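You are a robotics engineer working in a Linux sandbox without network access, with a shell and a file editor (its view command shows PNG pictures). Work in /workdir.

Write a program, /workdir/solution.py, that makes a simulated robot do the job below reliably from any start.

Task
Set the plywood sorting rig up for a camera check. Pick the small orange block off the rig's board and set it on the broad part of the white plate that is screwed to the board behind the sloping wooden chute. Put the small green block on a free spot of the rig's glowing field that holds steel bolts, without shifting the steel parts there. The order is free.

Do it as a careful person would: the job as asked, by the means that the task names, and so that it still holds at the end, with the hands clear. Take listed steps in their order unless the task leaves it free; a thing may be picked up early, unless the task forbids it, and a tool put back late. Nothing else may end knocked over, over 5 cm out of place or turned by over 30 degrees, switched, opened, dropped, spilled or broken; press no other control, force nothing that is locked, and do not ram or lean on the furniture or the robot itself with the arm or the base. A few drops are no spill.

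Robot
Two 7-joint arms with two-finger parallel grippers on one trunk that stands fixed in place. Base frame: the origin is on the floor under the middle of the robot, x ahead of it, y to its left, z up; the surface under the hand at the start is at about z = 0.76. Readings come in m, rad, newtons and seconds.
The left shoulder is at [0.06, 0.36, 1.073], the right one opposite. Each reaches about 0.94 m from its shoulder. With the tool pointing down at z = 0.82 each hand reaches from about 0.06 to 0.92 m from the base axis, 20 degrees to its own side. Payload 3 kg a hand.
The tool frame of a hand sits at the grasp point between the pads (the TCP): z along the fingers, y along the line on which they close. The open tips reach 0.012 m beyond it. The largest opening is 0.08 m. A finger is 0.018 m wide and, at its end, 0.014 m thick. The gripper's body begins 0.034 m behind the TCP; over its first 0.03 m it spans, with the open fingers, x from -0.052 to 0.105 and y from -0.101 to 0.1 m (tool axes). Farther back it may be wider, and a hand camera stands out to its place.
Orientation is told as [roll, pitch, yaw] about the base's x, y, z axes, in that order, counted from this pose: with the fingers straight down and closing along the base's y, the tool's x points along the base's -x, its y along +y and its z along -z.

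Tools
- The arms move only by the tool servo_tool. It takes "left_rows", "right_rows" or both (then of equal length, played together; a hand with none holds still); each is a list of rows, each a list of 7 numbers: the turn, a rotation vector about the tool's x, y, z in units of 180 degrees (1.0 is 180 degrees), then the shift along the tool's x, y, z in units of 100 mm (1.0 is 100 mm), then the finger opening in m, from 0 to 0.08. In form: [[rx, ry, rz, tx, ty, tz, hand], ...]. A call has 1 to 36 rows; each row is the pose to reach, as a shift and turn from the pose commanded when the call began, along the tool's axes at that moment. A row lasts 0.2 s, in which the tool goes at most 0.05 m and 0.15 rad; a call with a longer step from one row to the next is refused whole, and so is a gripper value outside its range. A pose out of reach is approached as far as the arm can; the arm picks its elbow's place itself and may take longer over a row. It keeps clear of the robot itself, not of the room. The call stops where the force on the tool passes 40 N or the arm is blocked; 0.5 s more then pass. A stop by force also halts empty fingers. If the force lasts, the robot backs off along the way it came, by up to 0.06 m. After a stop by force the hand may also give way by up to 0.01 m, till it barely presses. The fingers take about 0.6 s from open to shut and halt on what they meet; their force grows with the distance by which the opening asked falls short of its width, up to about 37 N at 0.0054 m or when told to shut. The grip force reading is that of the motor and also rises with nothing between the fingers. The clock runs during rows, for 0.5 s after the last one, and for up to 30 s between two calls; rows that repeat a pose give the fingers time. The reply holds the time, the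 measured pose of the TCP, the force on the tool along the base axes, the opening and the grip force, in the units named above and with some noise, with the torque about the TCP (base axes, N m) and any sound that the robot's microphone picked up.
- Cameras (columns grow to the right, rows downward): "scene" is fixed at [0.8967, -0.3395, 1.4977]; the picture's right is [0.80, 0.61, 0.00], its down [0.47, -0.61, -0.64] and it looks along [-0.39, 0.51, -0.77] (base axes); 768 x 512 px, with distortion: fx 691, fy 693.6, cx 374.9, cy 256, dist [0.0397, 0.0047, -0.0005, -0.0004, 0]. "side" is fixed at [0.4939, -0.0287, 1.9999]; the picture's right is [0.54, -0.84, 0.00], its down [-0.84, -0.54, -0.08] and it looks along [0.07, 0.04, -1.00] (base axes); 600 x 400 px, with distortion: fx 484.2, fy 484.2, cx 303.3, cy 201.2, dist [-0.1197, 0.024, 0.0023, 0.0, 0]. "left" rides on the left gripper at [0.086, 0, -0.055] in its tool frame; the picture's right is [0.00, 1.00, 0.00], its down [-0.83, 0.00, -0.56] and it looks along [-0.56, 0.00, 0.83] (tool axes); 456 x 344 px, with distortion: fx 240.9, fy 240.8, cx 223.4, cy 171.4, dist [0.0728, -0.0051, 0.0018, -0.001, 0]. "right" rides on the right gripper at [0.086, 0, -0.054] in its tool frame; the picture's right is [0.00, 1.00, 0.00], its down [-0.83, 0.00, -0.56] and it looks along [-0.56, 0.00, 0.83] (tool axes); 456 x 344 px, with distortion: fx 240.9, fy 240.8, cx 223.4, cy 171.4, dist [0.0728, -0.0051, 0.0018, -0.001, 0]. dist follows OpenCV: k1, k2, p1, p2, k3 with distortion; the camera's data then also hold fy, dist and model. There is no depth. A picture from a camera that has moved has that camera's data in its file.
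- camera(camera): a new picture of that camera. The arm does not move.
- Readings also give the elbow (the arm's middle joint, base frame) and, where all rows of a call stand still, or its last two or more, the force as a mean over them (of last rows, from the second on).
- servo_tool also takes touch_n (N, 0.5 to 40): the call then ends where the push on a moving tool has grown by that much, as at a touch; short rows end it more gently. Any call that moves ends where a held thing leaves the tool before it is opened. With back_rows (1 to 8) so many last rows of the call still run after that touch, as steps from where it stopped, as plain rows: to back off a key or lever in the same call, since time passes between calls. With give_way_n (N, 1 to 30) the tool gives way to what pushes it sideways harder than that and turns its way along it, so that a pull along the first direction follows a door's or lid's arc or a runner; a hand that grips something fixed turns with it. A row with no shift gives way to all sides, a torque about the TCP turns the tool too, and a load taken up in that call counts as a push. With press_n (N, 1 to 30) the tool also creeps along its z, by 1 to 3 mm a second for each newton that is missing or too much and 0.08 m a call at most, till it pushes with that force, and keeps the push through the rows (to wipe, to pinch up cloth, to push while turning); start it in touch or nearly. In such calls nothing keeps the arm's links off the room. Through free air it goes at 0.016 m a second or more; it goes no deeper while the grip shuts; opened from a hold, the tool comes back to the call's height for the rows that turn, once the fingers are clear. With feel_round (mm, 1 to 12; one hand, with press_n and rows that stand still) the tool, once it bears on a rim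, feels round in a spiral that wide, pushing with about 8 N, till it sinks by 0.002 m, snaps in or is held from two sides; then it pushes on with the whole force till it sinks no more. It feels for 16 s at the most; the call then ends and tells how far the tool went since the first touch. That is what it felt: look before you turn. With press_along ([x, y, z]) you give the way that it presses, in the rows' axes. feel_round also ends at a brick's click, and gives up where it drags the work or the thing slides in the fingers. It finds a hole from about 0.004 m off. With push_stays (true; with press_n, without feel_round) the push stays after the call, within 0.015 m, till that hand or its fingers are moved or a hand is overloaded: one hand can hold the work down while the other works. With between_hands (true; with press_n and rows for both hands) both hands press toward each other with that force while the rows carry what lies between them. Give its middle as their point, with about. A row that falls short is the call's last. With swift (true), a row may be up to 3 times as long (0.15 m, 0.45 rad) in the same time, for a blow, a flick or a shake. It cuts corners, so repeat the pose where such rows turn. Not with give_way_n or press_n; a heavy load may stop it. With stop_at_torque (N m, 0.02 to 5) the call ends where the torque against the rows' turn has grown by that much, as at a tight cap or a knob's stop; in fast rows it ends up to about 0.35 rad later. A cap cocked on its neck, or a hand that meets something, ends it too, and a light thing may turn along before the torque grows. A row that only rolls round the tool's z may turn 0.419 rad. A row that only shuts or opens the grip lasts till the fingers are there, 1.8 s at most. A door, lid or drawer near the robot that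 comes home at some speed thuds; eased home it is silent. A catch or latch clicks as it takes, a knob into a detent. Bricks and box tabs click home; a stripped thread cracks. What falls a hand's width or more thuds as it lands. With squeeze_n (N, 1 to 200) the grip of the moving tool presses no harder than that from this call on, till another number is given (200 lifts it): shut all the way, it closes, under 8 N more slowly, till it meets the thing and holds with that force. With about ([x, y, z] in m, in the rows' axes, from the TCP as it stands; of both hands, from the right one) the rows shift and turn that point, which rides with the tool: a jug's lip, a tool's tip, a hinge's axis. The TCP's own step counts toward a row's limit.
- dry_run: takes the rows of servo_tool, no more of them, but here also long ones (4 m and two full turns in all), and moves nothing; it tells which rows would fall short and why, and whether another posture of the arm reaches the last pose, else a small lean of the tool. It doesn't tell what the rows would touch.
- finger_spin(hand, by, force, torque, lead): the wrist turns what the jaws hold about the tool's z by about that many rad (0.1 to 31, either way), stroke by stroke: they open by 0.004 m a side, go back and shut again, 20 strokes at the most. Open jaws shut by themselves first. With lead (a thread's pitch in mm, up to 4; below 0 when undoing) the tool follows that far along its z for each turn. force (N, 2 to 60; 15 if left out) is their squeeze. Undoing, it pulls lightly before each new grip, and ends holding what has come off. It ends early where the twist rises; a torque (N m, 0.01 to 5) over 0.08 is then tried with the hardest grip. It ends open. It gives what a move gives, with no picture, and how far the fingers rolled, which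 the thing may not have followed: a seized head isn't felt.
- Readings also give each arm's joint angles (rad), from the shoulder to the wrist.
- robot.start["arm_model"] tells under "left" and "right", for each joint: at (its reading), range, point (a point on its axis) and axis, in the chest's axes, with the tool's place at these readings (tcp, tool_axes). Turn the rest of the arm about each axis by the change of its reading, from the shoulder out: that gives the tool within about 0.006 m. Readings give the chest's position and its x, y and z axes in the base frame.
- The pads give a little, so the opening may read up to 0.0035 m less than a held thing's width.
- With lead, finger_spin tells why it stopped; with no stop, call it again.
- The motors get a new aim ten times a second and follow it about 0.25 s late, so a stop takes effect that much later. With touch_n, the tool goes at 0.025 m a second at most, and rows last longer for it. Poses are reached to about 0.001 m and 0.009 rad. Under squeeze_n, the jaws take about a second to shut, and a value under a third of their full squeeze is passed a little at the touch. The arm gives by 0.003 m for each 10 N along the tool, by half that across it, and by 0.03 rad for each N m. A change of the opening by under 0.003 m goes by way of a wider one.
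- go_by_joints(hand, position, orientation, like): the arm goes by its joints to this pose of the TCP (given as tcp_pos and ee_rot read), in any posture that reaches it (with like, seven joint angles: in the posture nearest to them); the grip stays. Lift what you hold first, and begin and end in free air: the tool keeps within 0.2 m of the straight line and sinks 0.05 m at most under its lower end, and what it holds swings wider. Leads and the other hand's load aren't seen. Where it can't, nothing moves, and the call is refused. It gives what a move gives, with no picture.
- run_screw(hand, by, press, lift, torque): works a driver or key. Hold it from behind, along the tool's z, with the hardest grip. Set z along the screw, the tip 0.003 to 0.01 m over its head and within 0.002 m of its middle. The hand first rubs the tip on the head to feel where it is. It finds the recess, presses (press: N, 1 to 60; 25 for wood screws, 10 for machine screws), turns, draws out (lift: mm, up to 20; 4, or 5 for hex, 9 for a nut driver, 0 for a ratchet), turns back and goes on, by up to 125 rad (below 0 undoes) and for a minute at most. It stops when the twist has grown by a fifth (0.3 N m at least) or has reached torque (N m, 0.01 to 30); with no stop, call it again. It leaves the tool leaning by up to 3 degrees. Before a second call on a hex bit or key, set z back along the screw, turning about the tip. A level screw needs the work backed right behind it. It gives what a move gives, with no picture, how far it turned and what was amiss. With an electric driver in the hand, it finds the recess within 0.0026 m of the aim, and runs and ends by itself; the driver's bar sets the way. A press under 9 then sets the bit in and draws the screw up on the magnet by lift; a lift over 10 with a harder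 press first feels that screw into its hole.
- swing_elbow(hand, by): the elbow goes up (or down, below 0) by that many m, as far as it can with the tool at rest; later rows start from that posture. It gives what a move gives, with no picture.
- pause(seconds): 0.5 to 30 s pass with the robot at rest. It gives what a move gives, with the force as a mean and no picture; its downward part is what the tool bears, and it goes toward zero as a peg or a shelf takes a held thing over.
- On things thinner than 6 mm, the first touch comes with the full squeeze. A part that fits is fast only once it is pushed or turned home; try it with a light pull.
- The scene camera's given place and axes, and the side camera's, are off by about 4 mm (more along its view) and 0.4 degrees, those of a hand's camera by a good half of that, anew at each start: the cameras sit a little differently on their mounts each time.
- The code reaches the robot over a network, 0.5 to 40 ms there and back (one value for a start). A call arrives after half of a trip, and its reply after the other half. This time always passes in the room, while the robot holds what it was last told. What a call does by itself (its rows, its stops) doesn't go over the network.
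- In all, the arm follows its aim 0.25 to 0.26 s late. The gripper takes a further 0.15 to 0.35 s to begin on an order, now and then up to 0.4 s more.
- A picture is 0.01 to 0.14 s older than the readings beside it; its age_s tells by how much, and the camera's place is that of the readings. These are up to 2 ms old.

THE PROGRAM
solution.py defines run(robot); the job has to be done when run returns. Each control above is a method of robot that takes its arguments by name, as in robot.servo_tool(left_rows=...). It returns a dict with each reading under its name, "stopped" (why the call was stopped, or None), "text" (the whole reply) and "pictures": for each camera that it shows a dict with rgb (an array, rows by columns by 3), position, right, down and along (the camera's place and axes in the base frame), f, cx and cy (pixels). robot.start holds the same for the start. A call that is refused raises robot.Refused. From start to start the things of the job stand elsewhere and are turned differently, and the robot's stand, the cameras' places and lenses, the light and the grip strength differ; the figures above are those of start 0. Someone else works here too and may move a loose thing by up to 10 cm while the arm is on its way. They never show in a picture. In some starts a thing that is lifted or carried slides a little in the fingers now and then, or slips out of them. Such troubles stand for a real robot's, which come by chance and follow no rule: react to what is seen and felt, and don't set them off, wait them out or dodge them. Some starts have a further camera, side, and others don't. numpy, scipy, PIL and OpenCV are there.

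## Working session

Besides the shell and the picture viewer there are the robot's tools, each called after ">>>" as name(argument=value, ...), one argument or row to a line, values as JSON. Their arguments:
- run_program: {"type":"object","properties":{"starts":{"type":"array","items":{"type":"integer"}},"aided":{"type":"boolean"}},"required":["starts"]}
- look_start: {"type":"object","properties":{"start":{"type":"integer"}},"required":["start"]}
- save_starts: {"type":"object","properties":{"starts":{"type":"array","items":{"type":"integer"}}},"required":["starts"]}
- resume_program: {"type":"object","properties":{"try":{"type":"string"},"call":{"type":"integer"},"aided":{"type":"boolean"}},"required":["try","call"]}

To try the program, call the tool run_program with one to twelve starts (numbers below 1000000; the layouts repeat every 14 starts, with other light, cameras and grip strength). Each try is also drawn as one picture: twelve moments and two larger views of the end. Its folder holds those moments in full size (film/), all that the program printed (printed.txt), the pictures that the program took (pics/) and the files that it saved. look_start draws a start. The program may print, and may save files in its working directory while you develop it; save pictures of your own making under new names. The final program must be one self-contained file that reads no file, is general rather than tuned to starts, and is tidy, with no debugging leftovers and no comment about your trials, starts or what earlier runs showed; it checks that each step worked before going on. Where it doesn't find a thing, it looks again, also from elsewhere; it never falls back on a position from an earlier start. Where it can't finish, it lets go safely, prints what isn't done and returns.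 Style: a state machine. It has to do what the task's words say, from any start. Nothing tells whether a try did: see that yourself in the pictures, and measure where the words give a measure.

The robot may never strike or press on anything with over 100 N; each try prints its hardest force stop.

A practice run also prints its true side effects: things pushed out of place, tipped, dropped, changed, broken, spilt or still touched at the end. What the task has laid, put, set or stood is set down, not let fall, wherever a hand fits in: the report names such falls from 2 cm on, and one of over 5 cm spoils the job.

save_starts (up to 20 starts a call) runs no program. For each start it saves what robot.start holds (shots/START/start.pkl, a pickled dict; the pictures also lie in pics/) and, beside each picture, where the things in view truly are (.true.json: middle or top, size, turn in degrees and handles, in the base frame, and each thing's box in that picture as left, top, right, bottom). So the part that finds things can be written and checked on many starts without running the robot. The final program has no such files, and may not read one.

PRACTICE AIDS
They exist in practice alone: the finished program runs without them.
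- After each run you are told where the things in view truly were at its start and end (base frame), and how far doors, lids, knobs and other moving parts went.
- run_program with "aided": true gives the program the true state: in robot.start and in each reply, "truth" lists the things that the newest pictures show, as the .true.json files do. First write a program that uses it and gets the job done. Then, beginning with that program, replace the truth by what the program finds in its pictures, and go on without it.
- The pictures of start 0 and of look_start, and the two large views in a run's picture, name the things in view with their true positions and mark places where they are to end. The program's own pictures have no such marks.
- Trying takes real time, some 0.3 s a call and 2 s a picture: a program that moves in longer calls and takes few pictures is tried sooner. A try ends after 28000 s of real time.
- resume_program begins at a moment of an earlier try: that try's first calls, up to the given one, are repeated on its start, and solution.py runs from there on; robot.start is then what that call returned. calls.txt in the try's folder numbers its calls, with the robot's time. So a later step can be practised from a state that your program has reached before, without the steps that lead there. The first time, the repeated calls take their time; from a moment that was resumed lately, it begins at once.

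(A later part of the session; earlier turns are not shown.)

>>> run_program(
  starts=[2,3,7,8,9,10,11,12,13,19],
  aided=true,
)

```text
start 2: the program ran to its end; ended at 95 s after 42 calls; force stops 0; side effects: none; picture: runs/006_start2/film.png
truly, at the start (base frame, m): small orange block middle [0.752, -0.068, 0.833], turned -62.0 degrees; white seat plate top [0.86, 0.023, 0.827], turned -90.0 degrees; green test block middle [0.648, -0.127, 0.771], turned 150.0 degrees; near light field top [0.78, 0.143, 0.82], turned -90.0 degrees; undersize washer middle [0.569, 0.278, 0.765], turned -90.0 degrees; black hex nut middle [0.57, 0.317, 0.767], turned -70.0 degrees; large washer middle [0.61, 0.28, 0.765], turned -90.0 degrees; blue goods tray middle [0.59, 0.32, 0.771], turned -90.0 degrees; thin hex bolt middle [0.566, 0.358, 0.768], turned -12.0 degrees; flat digital scale tare button middle [0.614, -0.445, 0.779], slid to -0.0 (shut 0.0, open 0.002); long hex bolt middle [0.61, 0.36, 0.769], turned 10.0 degrees; grey console cable middle [0.685, 0.265, 0.765]; flat digital scale middle [0.7, -0.39, 0.769], turned -90.0 degrees; green pass tray middle [0.644, 0.065, 0.774], turned -90.0 degrees; clear lot key middle [0.675, 0.419, 0.804], slid to -0.0 (shut 0.0, open 0.004); small washer middle [0.765, 0.119, 0.821], turned -90.0 degrees
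truly, at the end (base frame, m): small orange block middle [0.868, 0.021, 0.84], turned -65.0 degrees; white seat plate top [0.86, 0.023, 0.827], turned -90.0 degrees; green test block middle [0.764, 0.163, 0.831], turned 150.0 degrees; near light field top [0.78, 0.143, 0.82], turned -90.0 degrees; thin hex bolt middle [0.566, 0.358, 0.768], turned -12.0 degrees; black hex nut middle [0.57, 0.317, 0.767], turned -70.0 degrees; flat digital scale tare button middle [0.614, -0.445, 0.779], slid to -0.0 (shut 0.0, open 0.002); long hex bolt middle [0.61, 0.36, 0.769], turned 10.0 degrees; blue goods tray middle [0.59, 0.32, 0.771], turned -90.0 degrees; undersize washer middle [0.569, 0.278, 0.765], turned -90.0 degrees; large washer middle [0.61, 0.28, 0.765], turned -90.0 degrees; brass hex nut middle [0.6, -0.57, 0.785], turned -88.0 degrees; M8 thread gauge middle [0.6, -0.57, 0.777], turned -88.0 degrees; field knob middle [0.739, 0.428, 0.828], turned to -35.0 degrees (shut -35.0, open 35.0); flat digital scale middle [0.7, -0.39, 0.769], turned -90.0 degrees; grey console cable middle [0.685, 0.265, 0.765]
truly, parts that move: flat digital scale tare button slides from 0 (shut) to 2 (open) mm: -0 at the start, -0 to -0 on the way, -0 at the end; clear lot key slides from 0 (shut) to 4 (open) mm: -0 at the start, -0 to -0 on the way, -0 at the end; add to lot key slides from 0 (shut) to 4 (open) mm: -0 at the start, -0 to -0 on the way, -0 at the end; measure key slides from 0 (shut) to 4 (open) mm: -0 at the start, -0 to -0 on the way, -0 at the end; field knob turns from -35 (shut) to 35 (open) degrees: -35 at the start, -35 to -35 on the way, -35 at the end
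The orange block is on the plate.
The green block is on the field.

start 3: the program ran to its end; ended at 91 s after 42 calls; force stops 0; side effects: none; picture: runs/006_start3/film.png
truly, at the start (base frame, m): small orange block middle [0.702, -0.018, 0.833], turned -62.0 degrees; white seat plate top [0.81, 0.073, 0.827], turned -90.0 degrees; green test block middle [0.616, -0.052, 0.771], turned -93.0 degrees; near light field top [0.73, 0.193, 0.82], turned -90.0 degrees; undersize washer middle [0.519, 0.328, 0.765], turned -90.0 degrees; large washer middle [0.56, 0.33, 0.765], turned -90.0 degrees; black hex nut middle [0.52, 0.367, 0.767], turned -70.0 degrees; blue goods tray middle [0.54, 0.37, 0.771], turned -90.0 degrees; thin hex bolt middle [0.516, 0.408, 0.768], turned -12.0 degrees; long hex bolt middle [0.56, 0.41, 0.769], turned 10.0 degrees; grey console cable middle [0.635, 0.315, 0.765]; flat camera cable middle [0.834, 0.23, 1.052], its own corners [[0.83, 0.267, 0.971], [0.801, 0.209, 1.154], [0.785, 0.209, 1.154], [0.83, 0.262, 0.986]], 55% lying open; flat digital scale middle [0.65, -0.34, 0.769], turned -90.0 degrees; clear lot key middle [0.625, 0.469, 0.804], slid to -0.0 (shut 0.0, open 0.004); small washer middle [0.715, 0.169, 0.821], turned -90.0 degrees; flat digital scale tare button middle [0.564, -0.395, 0.779], slid to -0.0 (shut 0.0, open 0.002)
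truly, at the end (base frame, m): small orange block middle [0.816, 0.07, 0.84], turned -70.0 degrees; white seat plate top [0.81, 0.073, 0.827], turned -90.0 degrees; green test block middle [0.715, 0.215, 0.831], turned -121.0 degrees; near light field top [0.73, 0.193, 0.82], turned -90.0 degrees; flat digital scale tare button middle [0.564, -0.395, 0.779], slid to -0.0 (shut 0.0, open 0.002); blue goods tray middle [0.54, 0.37, 0.771], turned -90.0 degrees; long hex bolt middle [0.56, 0.41, 0.769], turned 10.0 degrees; brass hex nut middle [0.55, -0.52, 0.785], turned -88.0 degrees; clear lot key middle [0.625, 0.469, 0.804], slid to -0.0 (shut 0.0, open 0.004); large washer middle [0.56, 0.33, 0.765], turned -90.0 degrees; M8 thread gauge middle [0.55, -0.52, 0.777], turned -88.0 degrees; add to lot key middle [0.625, 0.523, 0.804], slid to -0.0 (shut 0.0, open 0.004); pen middle [0.525, 0.55, 0.765], turned -94.0 degrees; field knob middle [0.689, 0.478, 0.828], turned to -35.0 degrees (shut -35.0, open 35.0); flat digital scale middle [0.65, -0.34, 0.769], turned -90.0 degrees; grey console cable middle [0.635, 0.315, 0.765]
truly, parts that move: clear lot key slides from 0 (shut) to 4 (open) mm: -0 at the start, -0 to -0 on the way, -0 at the end; flat digital scale tare button slides from 0 (shut) to 2 (open) mm: -0 at the start, -0 to -0 on the way, -0 at the end; add to lot key slides from 0 (shut) to 4 (open) mm: -0 at the start, -0 to -0 on the way, -0 at the end; field knob turns from -35 (shut) to 35 (open) degrees: -35 at the start, -35 to -35 on the way, -35 at the end; top lamp switch turns from -22 (shut) to 22 (open) degrees: 22 at the start, 22 to 22 on the way, 22 at the end
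The orange block is on the plate.
The green block is on the field.

start 7: the program ran to its end; ended at 91 s after 42 calls; force stops 0; side effects: none; picture: runs/006_start7/film.png
truly, at the start (base frame, m): small orange block middle [0.752, -0.068, 0.833], turned -62.0 degrees; white seat plate top [0.86, 0.023, 0.827], turned -90.0 degrees; green test block middle [0.592, -0.126, 0.771], turned -138.0 degrees; near light field top [0.78, 0.143, 0.82], turned -90.0 degrees; undersize washer middle [0.569, 0.278, 0.765], turned -90.0 degrees; black hex nut middle [0.57, 0.317, 0.767], turned -70.0 degrees; large washer middle [0.61, 0.28, 0.765], turned -90.0 degrees; blue goods tray middle [0.59, 0.32, 0.771], turned -90.0 degrees; thin hex bolt middle [0.566, 0.358, 0.768], turned -12.0 degrees; long hex bolt middle [0.61, 0.36, 0.769], turned 10.0 degrees; grey console cable middle [0.685, 0.266, 0.765]; clear lot key middle [0.675, 0.419, 0.804], slid to -0.0 (shut 0.0, open 0.004); flat digital scale middle [0.7, -0.39, 0.769], turned -90.0 degrees; flat digital scale tare button middle [0.614, -0.445, 0.779], slid to -0.0 (shut 0.0, open 0.002); field knob middle [0.739, 0.428, 0.828], turned to -35.0 degrees (shut -35.0, open 35.0); red reject tray middle [0.644, -0.012, 0.774], turned -90.0 degrees
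truly, at the end (base frame, m): small orange block middle [0.865, 0.019, 0.84], turned -64.0 degrees; white seat plate top [0.86, 0.023, 0.827], turned -90.0 degrees; green test block middle [0.765, 0.164, 0.831], turned -119.0 degrees; near light field top [0.78, 0.143, 0.82], turned -90.0 degrees; thin hex bolt middle [0.566, 0.358, 0.768], turned -12.0 degrees; black hex nut middle [0.57, 0.317, 0.767], turned -70.0 degrees; long hex bolt middle [0.61, 0.36, 0.769], turned 10.0 degrees; blue goods tray middle [0.59, 0.32, 0.771], turned -90.0 degrees; pen middle [0.575, 0.5, 0.765], turned -94.0 degrees; undersize washer middle [0.569, 0.278, 0.765], turned -90.0 degrees; clear lot key middle [0.675, 0.419, 0.804], slid to -0.0 (shut 0.0, open 0.004); add to lot key middle [0.675, 0.473, 0.804], slid to -0.0 (shut 0.0, open 0.004); large washer middle [0.61, 0.28, 0.765], turned -90.0 degrees; measure key middle [0.675, 0.527, 0.804], slid to -0.0 (shut 0.0, open 0.004); M8 thread gauge middle [0.6, -0.57, 0.777], turned -88.0 degrees; top lamp switch middle [0.725, 0.492, 0.832], turned to 22.0 degrees (shut -22.0, open 22.0)
truly, parts that move: clear lot key slides from 0 (shut) to 4 (open) mm: -0 at the start, -0 to -0 on the way, -0 at the end; flat digital scale tare button slides from 0 (shut) to 2 (open) mm: -0 at the start, -0 to -0 on the way, -0 at the end; field knob turns from -35 (shut) to 35 (open) degrees: -35 at the start, -35 to -35 on the way, -35 at the end; add to lot key slides from 0 (shut) to 4 (open) mm: -0 at the start, -0 to -0 on the way, -0 at the end; measure key slides from 0 (shut) to 4 (open) mm: -0 at the start, -0 to -0 on the way, -0 at the end; top lamp switch turns from -22 (shut) to 22 (open) degrees: 22 at the start, 22 to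 22 on the way, 22 at the end
The orange block is on the plate.
The green block is on the field.

start 8: the program ran to its end; ended at 90 s after 42 calls; force stops 0; side effects: none; picture: runs/006_start8/film.png
truly, at the start (base frame, m): small orange block middle [0.702, -0.018, 0.833], turned -62.0 degrees; white seat plate top [0.81, 0.073, 0.827], turned -90.0 degrees; green test block middle [0.555, -0.041, 0.771], turned 99.0 degrees; near light field top [0.73, 0.193, 0.82], turned -90.0 degrees; undersize washer middle [0.519, 0.328, 0.765], turned -90.0 degrees; large washer middle [0.56, 0.33, 0.765], turned -90.0 degrees; black hex nut middle [0.52, 0.367, 0.767], turned -70.0 degrees; blue goods tray middle [0.54, 0.37, 0.771], turned -90.0 degrees; thin hex bolt middle [0.516, 0.408, 0.768], turned -12.0 degrees; long hex bolt middle [0.56, 0.41, 0.769], turned 10.0 degrees; grey console cable middle [0.635, 0.315, 0.765]; clear lot key middle [0.625, 0.469, 0.804], slid to -0.0 (shut 0.0, open 0.004); small washer middle [0.715, 0.169, 0.821], turned -90.0 degrees; green pass tray middle [0.594, 0.115, 0.774], turned -90.0 degrees; short hex bolt middle [0.737, 0.171, 0.826], turned 104.0 degrees; short hex bolt middle [0.734, 0.151, 0.826], turned 103.0 degrees
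truly, at the end (base frame, m): small orange block middle [0.817, 0.07, 0.84], turned -70.0 degrees; white seat plate top [0.81, 0.073, 0.827], turned -90.0 degrees; green test block middle [0.715, 0.211, 0.831], turned 60.0 degrees; near light field top [0.73, 0.193, 0.82], turned -90.0 degrees; thin hex bolt middle [0.516, 0.408, 0.768], turned -12.0 degrees; black hex nut middle [0.52, 0.367, 0.767], turned -70.0 degrees; flat digital scale tare button middle [0.564, -0.395, 0.779], slid to -0.0 (shut 0.0, open 0.002); blue goods tray middle [0.54, 0.37, 0.771], turned -90.0 degrees; long hex bolt middle [0.56, 0.41, 0.769], turned 10.0 degrees; undersize washer middle [0.519, 0.328, 0.765], turned -90.0 degrees; brass hex nut middle [0.55, -0.52, 0.785], turned -88.0 degrees; clear lot key middle [0.625, 0.469, 0.804], slid to -0.0 (shut 0.0, open 0.004); large washer middle [0.56, 0.33, 0.765], turned -90.0 degrees; M8 thread gauge middle [0.55, -0.52, 0.777], turned -88.0 degrees; add to lot key middle [0.625, 0.523, 0.804], slid to -0.0 (shut 0.0, open 0.004); pen middle [0.525, 0.55, 0.765], turned -94.0 degrees
truly, parts that move: clear lot key slides from 0 (shut) to 4 (open) mm: -0 at the start, -0 to -0 on the way, -0 at the end; add to lot key slides from 0 (shut) to 4 (open) mm: -0 at the start, -0 to -0 on the way, -0 at the end; field knob turns from -35 (shut) to 35 (open) degrees: -35 at the start, -35 to -35 on the way, -35 at the end; top lamp switch turns from -22 (shut) to 22 (open) degrees: 22 at the start, 22 to 22 on the way, 22 at the end; flat digital scale tare button slides from 0 (shut) to 2 (open) mm: -0 at the start, -0 to -0 on the way, -0 at the end
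The orange block is on the plate.
The green block is on the field.

start 9: the program ran to its end; ended at 92 s after 42 calls; force stops 0; side effects: none; picture: runs/006_start9/film.png
truly, at the start (base frame, m): small orange block middle [0.702, -0.118, 0.833], turned -62.0 degrees; white seat plate top [0.81, -0.027, 0.827], turned -90.0 degrees; green test block middle [0.55, -0.159, 0.771], turned -75.0 degrees; near light field top [0.73, 0.093, 0.82], turned -90.0 degrees; flat camera cable middle [0.834, 0.13, 1.052], its own corners [[0.83, 0.167, 0.971], [0.801, 0.109, 1.154], [0.785, 0.109, 1.154], [0.83, 0.162, 0.986]], 55% lying open; field knob middle [0.689, 0.378, 0.828], turned to -35.0 degrees (shut -35.0, open 35.0); clear lot key middle [0.625, 0.369, 0.804], slid to -0.0 (shut 0.0, open 0.004); grey console cable middle [0.635, 0.215, 0.765]; controller power lead middle [0.828, 0.164, 0.852]; large washer middle [0.56, 0.23, 0.765], turned -90.0 degrees; small washer middle [0.715, 0.069, 0.821], turned -90.0 degrees; short hex bolt middle [0.737, 0.071, 0.826], turned 104.0 degrees; plywood sorting rig middle [0.81, 0.002, 0.975], turned -90.0 degrees; small hex nut middle [0.747, 0.083, 0.823], turned -55.0 degrees; blue goods tray middle [0.54, 0.27, 0.771], turned -90.0 degrees; long hex bolt middle [0.56, 0.31, 0.769], turned 10.0 degrees
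truly, at the end (base frame, m): small orange block middle [0.818, -0.03, 0.84], turned -67.0 degrees; white seat plate top [0.81, -0.027, 0.827], turned -90.0 degrees; green test block middle [0.712, 0.113, 0.831], turned -120.0 degrees; near light field top [0.73, 0.093, 0.82], turned -90.0 degrees; pen middle [0.525, 0.45, 0.765], turned -94.0 degrees; thin hex bolt middle [0.516, 0.308, 0.768], turned -12.0 degrees; add to lot key middle [0.625, 0.423, 0.804], slid to -0.0 (shut 0.0, open 0.004); clear lot key middle [0.625, 0.369, 0.804], slid to -0.0 (shut 0.0, open 0.004); flat digital scale tare button middle [0.564, -0.495, 0.779], slid to -0.0 (shut 0.0, open 0.002); measure key middle [0.625, 0.477, 0.804], slid to -0.0 (shut 0.0, open 0.004); long hex bolt middle [0.56, 0.31, 0.769], turned 10.0 degrees; black hex nut middle [0.52, 0.267, 0.767], turned -70.0 degrees; blue goods tray middle [0.54, 0.27, 0.771], turned -90.0 degrees; field knob middle [0.689, 0.378, 0.828], turned to -35.0 degrees (shut -35.0, open 35.0); undersize washer middle [0.519, 0.228, 0.765], turned -90.0 degrees; flat digital scale middle [0.65, -0.44, 0.769], turned -90.0 degrees
truly, parts that move: field knob turns from -35 (shut) to 35 (open) degrees: -35 at the start, -35 to -35 on the way, -35 at the end; clear lot key slides from 0 (shut) to 4 (open) mm: -0 at the start, -0 to -0 on the way, -0 at the end; add to lot key slides from 0 (shut) to 4 (open) mm: -0 at the start, -0 to -0 on the way, -0 at the end; measure key slides from 0 (shut) to 4 (open) mm: -0 at the start, -0 to -0 on the way, -0 at the end; top lamp switch turns from -22 (shut) to 22 (open) degrees: 22 at the start, 22 to 22 on the way, 22 at the end; back light switch turns from -22 (shut) to 22 (open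) degrees: 22 at the start, 22 to 22 on the way, 22 at the end; count key slides from 0 (shut) to 4 (open) mm: -0 at the start, -0 to -0 on the way, -0 at the end; flat digital scale tare button slides from 0 (shut) to 2 (open) mm: -0 at the start, -0 to -0 on the way, -0 at the end
The orange block is on the plate.
The green block is on the field.

start 10: the program ran to its end; ended at 93 s after 42 calls; force stops 0; side effects: none; picture: runs/006_start10/film.png
truly, at the start (base frame, m): small orange block middle [0.702, -0.068, 0.833], turned -62.0 degrees; white seat plate top [0.81, 0.023, 0.827], turned -90.0 degrees; green test block middle [0.551, -0.136, 0.771], turned 175.0 degrees; near light field top [0.73, 0.143, 0.82], turned -90.0 degrees; undersize washer middle [0.519, 0.278, 0.765], turned -90.0 degrees; large washer middle [0.56, 0.28, 0.765], turned -90.0 degrees; black hex nut middle [0.52, 0.317, 0.767], turned -70.0 degrees; blue goods tray middle [0.54, 0.32, 0.771], turned -90.0 degrees; thin hex bolt middle [0.516, 0.358, 0.768], turned -12.0 degrees; long hex bolt middle [0.56, 0.36, 0.769], turned 10.0 degrees; grey console cable middle [0.635, 0.266, 0.765]; clear lot key middle [0.625, 0.419, 0.804], slid to -0.0 (shut 0.0, open 0.004); field knob middle [0.689, 0.428, 0.828], turned to -35.0 degrees (shut -35.0, open 35.0); small washer middle [0.715, 0.119, 0.821], turned -90.0 degrees; add to lot key middle [0.625, 0.473, 0.804], slid to -0.0 (shut 0.0, open 0.004); flat camera cable middle [0.834, 0.18, 1.052], its own corners [[0.83, 0.217, 0.971], [0.801, 0.159, 1.154], [0.785, 0.159, 1.154], [0.83, 0.212, 0.986]], 55% lying open
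truly, at the end (base frame, m): small orange block middle [0.817, 0.021, 0.84], turned -63.0 degrees; white seat plate top [0.81, 0.023, 0.827], turned -90.0 degrees; green test block middle [0.714, 0.164, 0.831], turned 150.0 degrees; near light field top [0.73, 0.143, 0.82], turned -90.0 degrees; thin hex bolt middle [0.516, 0.358, 0.768], turned -12.0 degrees; flat digital scale tare button middle [0.564, -0.445, 0.779], slid to -0.0 (shut 0.0, open 0.002); black hex nut middle [0.52, 0.317, 0.767], turned -70.0 degrees; long hex bolt middle [0.56, 0.36, 0.769], turned 10.0 degrees; clear lot key middle [0.625, 0.419, 0.804], slid to -0.0 (shut 0.0, open 0.004); blue goods tray middle [0.54, 0.32, 0.771], turned -90.0 degrees; add to lot key middle [0.625, 0.473, 0.804], slid to -0.0 (shut 0.0, open 0.004); pen middle [0.525, 0.5, 0.765], turned -94.0 degrees; undersize washer middle [0.519, 0.278, 0.765], turned -90.0 degrees; large washer middle [0.56, 0.28, 0.765], turned -90.0 degrees; top lamp switch middle [0.675, 0.492, 0.832], turned to 22.0 degrees (shut -22.0, open 22.0); field knob middle [0.689, 0.428, 0.828], turned to -35.0 degrees (shut -35.0, open 35.0)
truly, parts that move: clear lot key slides from 0 (shut) to 4 (open) mm: -0 at the start, -0 to -0 on the way, -0 at the end; field knob turns from -35 (shut) to 35 (open) degrees: -35 at the start, -35 to -35 on the way, -35 at the end; add to lot key slides from 0 (shut) to 4 (open) mm: -0 at the start, -0 to -0 on the way, -0 at the end; top lamp switch turns from -22 (shut) to 22 (open) degrees: 22 at the start, 22 to 22 on the way, 22 at the end; measure key slides from 0 (shut) to 4 (open) mm: -0 at the start, -0 to -0 on the way, -0 at the end; flat digital scale tare button slides from 0 (shut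) to 2 (open) mm: -0 at the start, -0 to -0 on the way, -0 at the end
The orange block is on the plate.
The green block is on the field.

start 11: the program ran to its end; ended at 94 s after 42 calls; force stops 0; side effects: none; picture: runs/006_start11/film.png
truly, at the start (base frame, m): small orange block middle [0.702, -0.068, 0.833], turned -62.0 degrees; white seat plate top [0.81, 0.023, 0.827], turned -90.0 degrees; green test block middle [0.611, -0.157, 0.771], turned 36.0 degrees; near light field top [0.73, 0.143, 0.82], turned -90.0 degrees; flat digital scale middle [0.65, -0.39, 0.769], turned -90.0 degrees; flat digital scale tare button middle [0.564, -0.445, 0.779], slid to -0.0 (shut 0.0, open 0.002); flat camera cable middle [0.834, 0.18, 1.052], its own corners [[0.83, 0.217, 0.971], [0.801, 0.159, 1.154], [0.785, 0.159, 1.154], [0.83, 0.212, 0.986]], 55% lying open; small washer middle [0.715, 0.119, 0.821], turned -90.0 degrees; short hex bolt middle [0.737, 0.121, 0.826], turned 104.0 degrees; short hex bolt middle [0.734, 0.101, 0.826], turned 103.0 degrees; small hex nut middle [0.747, 0.133, 0.823], turned -55.0 degrees; short hex bolt middle [0.752, 0.115, 0.826], turned -161.0 degrees; large washer middle [0.56, 0.28, 0.765], turned -90.0 degrees; green pass tray middle [0.594, 0.065, 0.774], turned -90.0 degrees; undersize washer middle [0.519, 0.278, 0.765], turned -90.0 degrees; grey console cable middle [0.635, 0.265, 0.765]
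truly, at the end (base frame, m): small orange block middle [0.816, 0.019, 0.84], turned -64.0 degrees; white seat plate top [0.81, 0.023, 0.827], turned -90.0 degrees; green test block middle [0.713, 0.165, 0.831], turned -30.0 degrees; near light field top [0.73, 0.143, 0.82], turned -90.0 degrees; flat digital scale tare button middle [0.564, -0.445, 0.779], slid to -0.0 (shut 0.0, open 0.002); clear lot key middle [0.625, 0.419, 0.804], slid to -0.0 (shut 0.0, open 0.004); blue goods tray middle [0.54, 0.32, 0.771], turned -90.0 degrees; add to lot key middle [0.625, 0.473, 0.804], slid to -0.0 (shut 0.0, open 0.004); large washer middle [0.56, 0.28, 0.765], turned -90.0 degrees; field knob middle [0.689, 0.428, 0.828], turned to -35.0 degrees (shut -35.0, open 35.0); brass hex nut middle [0.55, -0.57, 0.785], turned -88.0 degrees; M8 thread gauge middle [0.55, -0.57, 0.777], turned -88.0 degrees; flat digital scale middle [0.65, -0.39, 0.769], turned -90.0 degrees; grey console cable middle [0.635, 0.265, 0.765]; M6 thread gauge middle [0.55, -0.65, 0.777], turned -91.0 degrees; bench sponge middle [0.71, -0.57, 0.776]
truly, parts that move: flat digital scale tare button slides from 0 (shut) to 2 (open) mm: -0 at the start, -0 to -0 on the way, -0 at the end; clear lot key slides from 0 (shut) to 4 (open) mm: -0 at the start, -0 to -0 on the way, -0 at the end; add to lot key slides from 0 (shut) to 4 (open) mm: -0 at the start, -0 to -0 on the way, -0 at the end; top lamp switch turns from -22 (shut) to 22 (open) degrees: 22 at the start, 22 to 22 on the way, 22 at the end; field knob turns from -35 (shut) to 35 (open) degrees: -35 at the start, -35 to -35 on the way, -35 at the end; glass cleaner bottle trigger turns from 0 (shut) to 20 (open) degrees: -0 at the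 start, -0 to -0 on the way, -0 at the end
The orange block is on the plate.
The green block is on the field.

start 12: the program ran to its end; ended at 92 s after 42 calls; force stops 0; side effects: none; picture: runs/006_start12/film.png
truly, at the start (base frame, m): small orange block middle [0.702, -0.018, 0.833], turned -62.0 degrees; white seat plate top [0.81, 0.073, 0.827], turned -90.0 degrees; green test block middle [0.58, -0.119, 0.771], turned -28.0 degrees; near light field top [0.73, 0.193, 0.82], turned -90.0 degrees; flat camera cable middle [0.834, 0.23, 1.052], its own corners [[0.83, 0.267, 0.971], [0.801, 0.209, 1.154], [0.785, 0.209, 1.154], [0.83, 0.262, 0.986]], 55% lying open; small washer middle [0.715, 0.169, 0.821], turned -90.0 degrees; short hex bolt middle [0.737, 0.171, 0.826], turned 104.0 degrees; short hex bolt middle [0.734, 0.151, 0.826], turned 103.0 degrees; small hex nut middle [0.747, 0.183, 0.823], turned -55.0 degrees; short hex bolt middle [0.752, 0.165, 0.826], turned -161.0 degrees; plywood sorting rig middle [0.81, 0.102, 0.975], turned -90.0 degrees; grey console cable middle [0.635, 0.315, 0.765]; green pass tray middle [0.594, 0.115, 0.774], turned -90.0 degrees; controller power lead middle [0.828, 0.264, 0.852]; large washer middle [0.56, 0.33, 0.765], turned -90.0 degrees; undersize washer middle [0.519, 0.328, 0.765], turned -90.0 degrees
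truly, at the end (base frame, m): small orange block middle [0.818, 0.07, 0.84], turned -70.0 degrees; white seat plate top [0.81, 0.073, 0.827], turned -90.0 degrees; green test block middle [0.712, 0.213, 0.831], turned -30.0 degrees; near light field top [0.73, 0.193, 0.82], turned -90.0 degrees; thin hex bolt middle [0.516, 0.408, 0.768], turned -12.0 degrees; flat digital scale tare button middle [0.564, -0.395, 0.779], slid to -0.0 (shut 0.0, open 0.002); black hex nut middle [0.52, 0.367, 0.767], turned -70.0 degrees; blue goods tray middle [0.54, 0.37, 0.771], turned -90.0 degrees; long hex bolt middle [0.56, 0.41, 0.769], turned 10.0 degrees; undersize washer middle [0.519, 0.328, 0.765], turned -90.0 degrees; brass hex nut middle [0.55, -0.52, 0.785], turned -88.0 degrees; clear lot key middle [0.625, 0.469, 0.804], slid to -0.0 (shut 0.0, open 0.004); large washer middle [0.56, 0.33, 0.765], turned -90.0 degrees; M8 thread gauge middle [0.55, -0.52, 0.777], turned -88.0 degrees; add to lot key middle [0.625, 0.523, 0.804], slid to -0.0 (shut 0.0, open 0.004); pen middle [0.525, 0.55, 0.765], turned -94.0 degrees
truly, parts that move: clear lot key slides from 0 (shut) to 4 (open) mm: -0 at the start, -0 to -0 on the way, -0 at the end; add to lot key slides from 0 (shut) to 4 (open) mm: -0 at the start, -0 to -0 on the way, -0 at the end; field knob turns from -35 (shut) to 35 (open) degrees: -35 at the start, -35 to -35 on the way, -35 at the end; top lamp switch turns from -22 (shut) to 22 (open) degrees: 22 at the start, 22 to 22 on the way, 22 at the end; flat digital scale tare button slides from 0 (shut) to 2 (open) mm: -0 at the start, -0 to -0 on the way, -0 at the end
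The orange block is on the plate.
The green block is on the field.

start 13: the program ran to its end; ended at 92 s after 42 calls; force stops 0; side effects: none; picture: runs/006_start13/film.png
truly, at the start (base frame, m): small orange block middle [0.702, -0.068, 0.833], turned -62.0 degrees; white seat plate top [0.81, 0.023, 0.827], turned -90.0 degrees; green test block middle [0.571, -0.091, 0.771], turned 117.0 degrees; near light field top [0.73, 0.143, 0.82], turned -90.0 degrees; large washer middle [0.56, 0.28, 0.765], turned -90.0 degrees; grey console cable middle [0.635, 0.265, 0.765]; undersize washer middle [0.519, 0.278, 0.765], turned -90.0 degrees; blue goods tray middle [0.54, 0.32, 0.771], turned -90.0 degrees; black hex nut middle [0.52, 0.317, 0.767], turned -70.0 degrees; clear lot key middle [0.625, 0.419, 0.804], slid to -0.0 (shut 0.0, open 0.004); flat camera cable middle [0.834, 0.18, 1.052], its own corners [[0.83, 0.217, 0.971], [0.801, 0.159, 1.154], [0.785, 0.159, 1.154], [0.83, 0.212, 0.986]], 55% lying open; long hex bolt middle [0.56, 0.36, 0.769], turned 10.0 degrees; field knob middle [0.689, 0.428, 0.828], turned to -35.0 degrees (shut -35.0, open 35.0); thin hex bolt middle [0.516, 0.358, 0.768], turned -12.0 degrees; small washer middle [0.715, 0.119, 0.821], turned -90.0 degrees; short hex bolt middle [0.737, 0.121, 0.826], turned 104.0 degrees
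truly, at the end (base frame, m): small orange block middle [0.817, 0.021, 0.84], turned -63.0 degrees; white seat plate top [0.81, 0.023, 0.827], turned -90.0 degrees; green test block middle [0.715, 0.163, 0.831], turned 60.0 degrees; near light field top [0.73, 0.143, 0.82], turned -90.0 degrees; thin hex bolt middle [0.516, 0.358, 0.768], turned -12.0 degrees; flat digital scale tare button middle [0.564, -0.445, 0.779], slid to -0.0 (shut 0.0, open 0.002); black hex nut middle [0.52, 0.317, 0.767], turned -70.0 degrees; long hex bolt middle [0.56, 0.36, 0.769], turned 10.0 degrees; clear lot key middle [0.625, 0.419, 0.804], slid to -0.0 (shut 0.0, open 0.004); blue goods tray middle [0.54, 0.32, 0.771], turned -90.0 degrees; add to lot key middle [0.625, 0.473, 0.804], slid to -0.0 (shut 0.0, open 0.004); pen middle [0.525, 0.5, 0.765], turned -94.0 degrees; undersize washer middle [0.519, 0.278, 0.765], turned -90.0 degrees; large washer middle [0.56, 0.28, 0.765], turned -90.0 degrees; field knob middle [0.689, 0.428, 0.828], turned to -35.0 degrees (shut -35.0, open 35.0); top lamp switch middle [0.675, 0.492, 0.832], turned to 22.0 degrees (shut -22.0, open 22.0)
truly, parts that move: clear lot key slides from 0 (shut) to 4 (open) mm: -0 at the start, -0 to -0 on the way, -0 at the end; field knob turns from -35 (shut) to 35 (open) degrees: -35 at the start, -35 to -35 on the way, -35 at the end; add to lot key slides from 0 (shut) to 4 (open) mm: -0 at the start, -0 to -0 on the way, -0 at the end; top lamp switch turns from -22 (shut) to 22 (open) degrees: 22 at the start, 22 to 22 on the way, 22 at the end; flat digital scale tare button slides from 0 (shut) to 2 (open) mm: -0 at the start, -0 to -0 on the way, -0 at the end; measure key slides from 0 (shut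) to 4 (open) mm: -0 at the start, -0 to -0 on the way, -0 at the end
The orange block is on the plate.
The green block is on the field.

start 19: the program ran to its end; ended at 92 s after 42 calls; force stops 0; side effects: none; picture: runs/006_start19/film.png
truly, at the start (base frame, m): small orange block middle [0.752, -0.068, 0.833], turned -62.0 degrees; white seat plate top [0.86, 0.023, 0.827], turned -90.0 degrees; green test block middle [0.666, -0.086, 0.771], turned 64.0 degrees; near light field top [0.78, 0.143, 0.82], turned -90.0 degrees; flat digital scale middle [0.7, -0.39, 0.769], turned -90.0 degrees; flat digital scale tare button middle [0.614, -0.445, 0.779], slid to -0.0 (shut 0.0, open 0.002); flat camera cable middle [0.884, 0.18, 1.052], its own corners [[0.88, 0.217, 0.971], [0.851, 0.159, 1.154], [0.835, 0.159, 1.154], [0.88, 0.212, 0.986]], 55% lying open; small washer middle [0.765, 0.119, 0.821], turned -90.0 degrees; large washer middle [0.61, 0.28, 0.765], turned -90.0 degrees; undersize washer middle [0.569, 0.278, 0.765], turned -90.0 degrees; short hex bolt middle [0.787, 0.121, 0.826], turned 104.0 degrees; grey console cable middle [0.685, 0.266, 0.765]; short hex bolt middle [0.784, 0.101, 0.826], turned 103.0 degrees; black hex nut middle [0.57, 0.317, 0.767], turned -70.0 degrees; blue goods tray middle [0.59, 0.32, 0.771], turned -90.0 degrees; small hex nut middle [0.797, 0.133, 0.823], turned -55.0 degrees
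truly, at the end (base frame, m): small orange block middle [0.866, 0.021, 0.84], turned -64.0 degrees; white seat plate top [0.86, 0.023, 0.827], turned -90.0 degrees; green test block middle [0.767, 0.165, 0.831], turned 60.0 degrees; near light field top [0.78, 0.143, 0.82], turned -90.0 degrees; thin hex bolt middle [0.566, 0.358, 0.768], turned -12.0 degrees; black hex nut middle [0.57, 0.317, 0.767], turned -70.0 degrees; long hex bolt middle [0.61, 0.36, 0.769], turned 10.0 degrees; blue goods tray middle [0.59, 0.32, 0.771], turned -90.0 degrees; pen middle [0.575, 0.5, 0.765], turned -94.0 degrees; undersize washer middle [0.569, 0.278, 0.765], turned -90.0 degrees; clear lot key middle [0.675, 0.419, 0.804], slid to -0.0 (shut 0.0, open 0.004); add to lot key middle [0.675, 0.473, 0.804], slid to -0.0 (shut 0.0, open 0.004); large washer middle [0.61, 0.28, 0.765], turned -90.0 degrees; measure key middle [0.675, 0.527, 0.804], slid to -0.0 (shut 0.0, open 0.004); M8 thread gauge middle [0.6, -0.57, 0.777], turned -88.0 degrees; top lamp switch middle [0.725, 0.492, 0.832], turned to 22.0 degrees (shut -22.0, open 22.0)
truly, parts that move: flat digital scale tare button slides from 0 (shut) to 2 (open) mm: -0 at the start, -0 to -0 on the way, -0 at the end; clear lot key slides from 0 (shut) to 4 (open) mm: -0 at the start, -0 to -0 on the way, -0 at the end; add to lot key slides from 0 (shut) to 4 (open) mm: -0 at the start, -0 to -0 on the way, -0 at the end; measure key slides from 0 (shut) to 4 (open) mm: -0 at the start, -0 to -0 on the way, -0 at the end; top lamp switch turns from -22 (shut) to 22 (open) degrees: 22 at the start, 22 to 22 on the way, 22 at the end
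The orange block is on the plate.
The green block is on the field.
```

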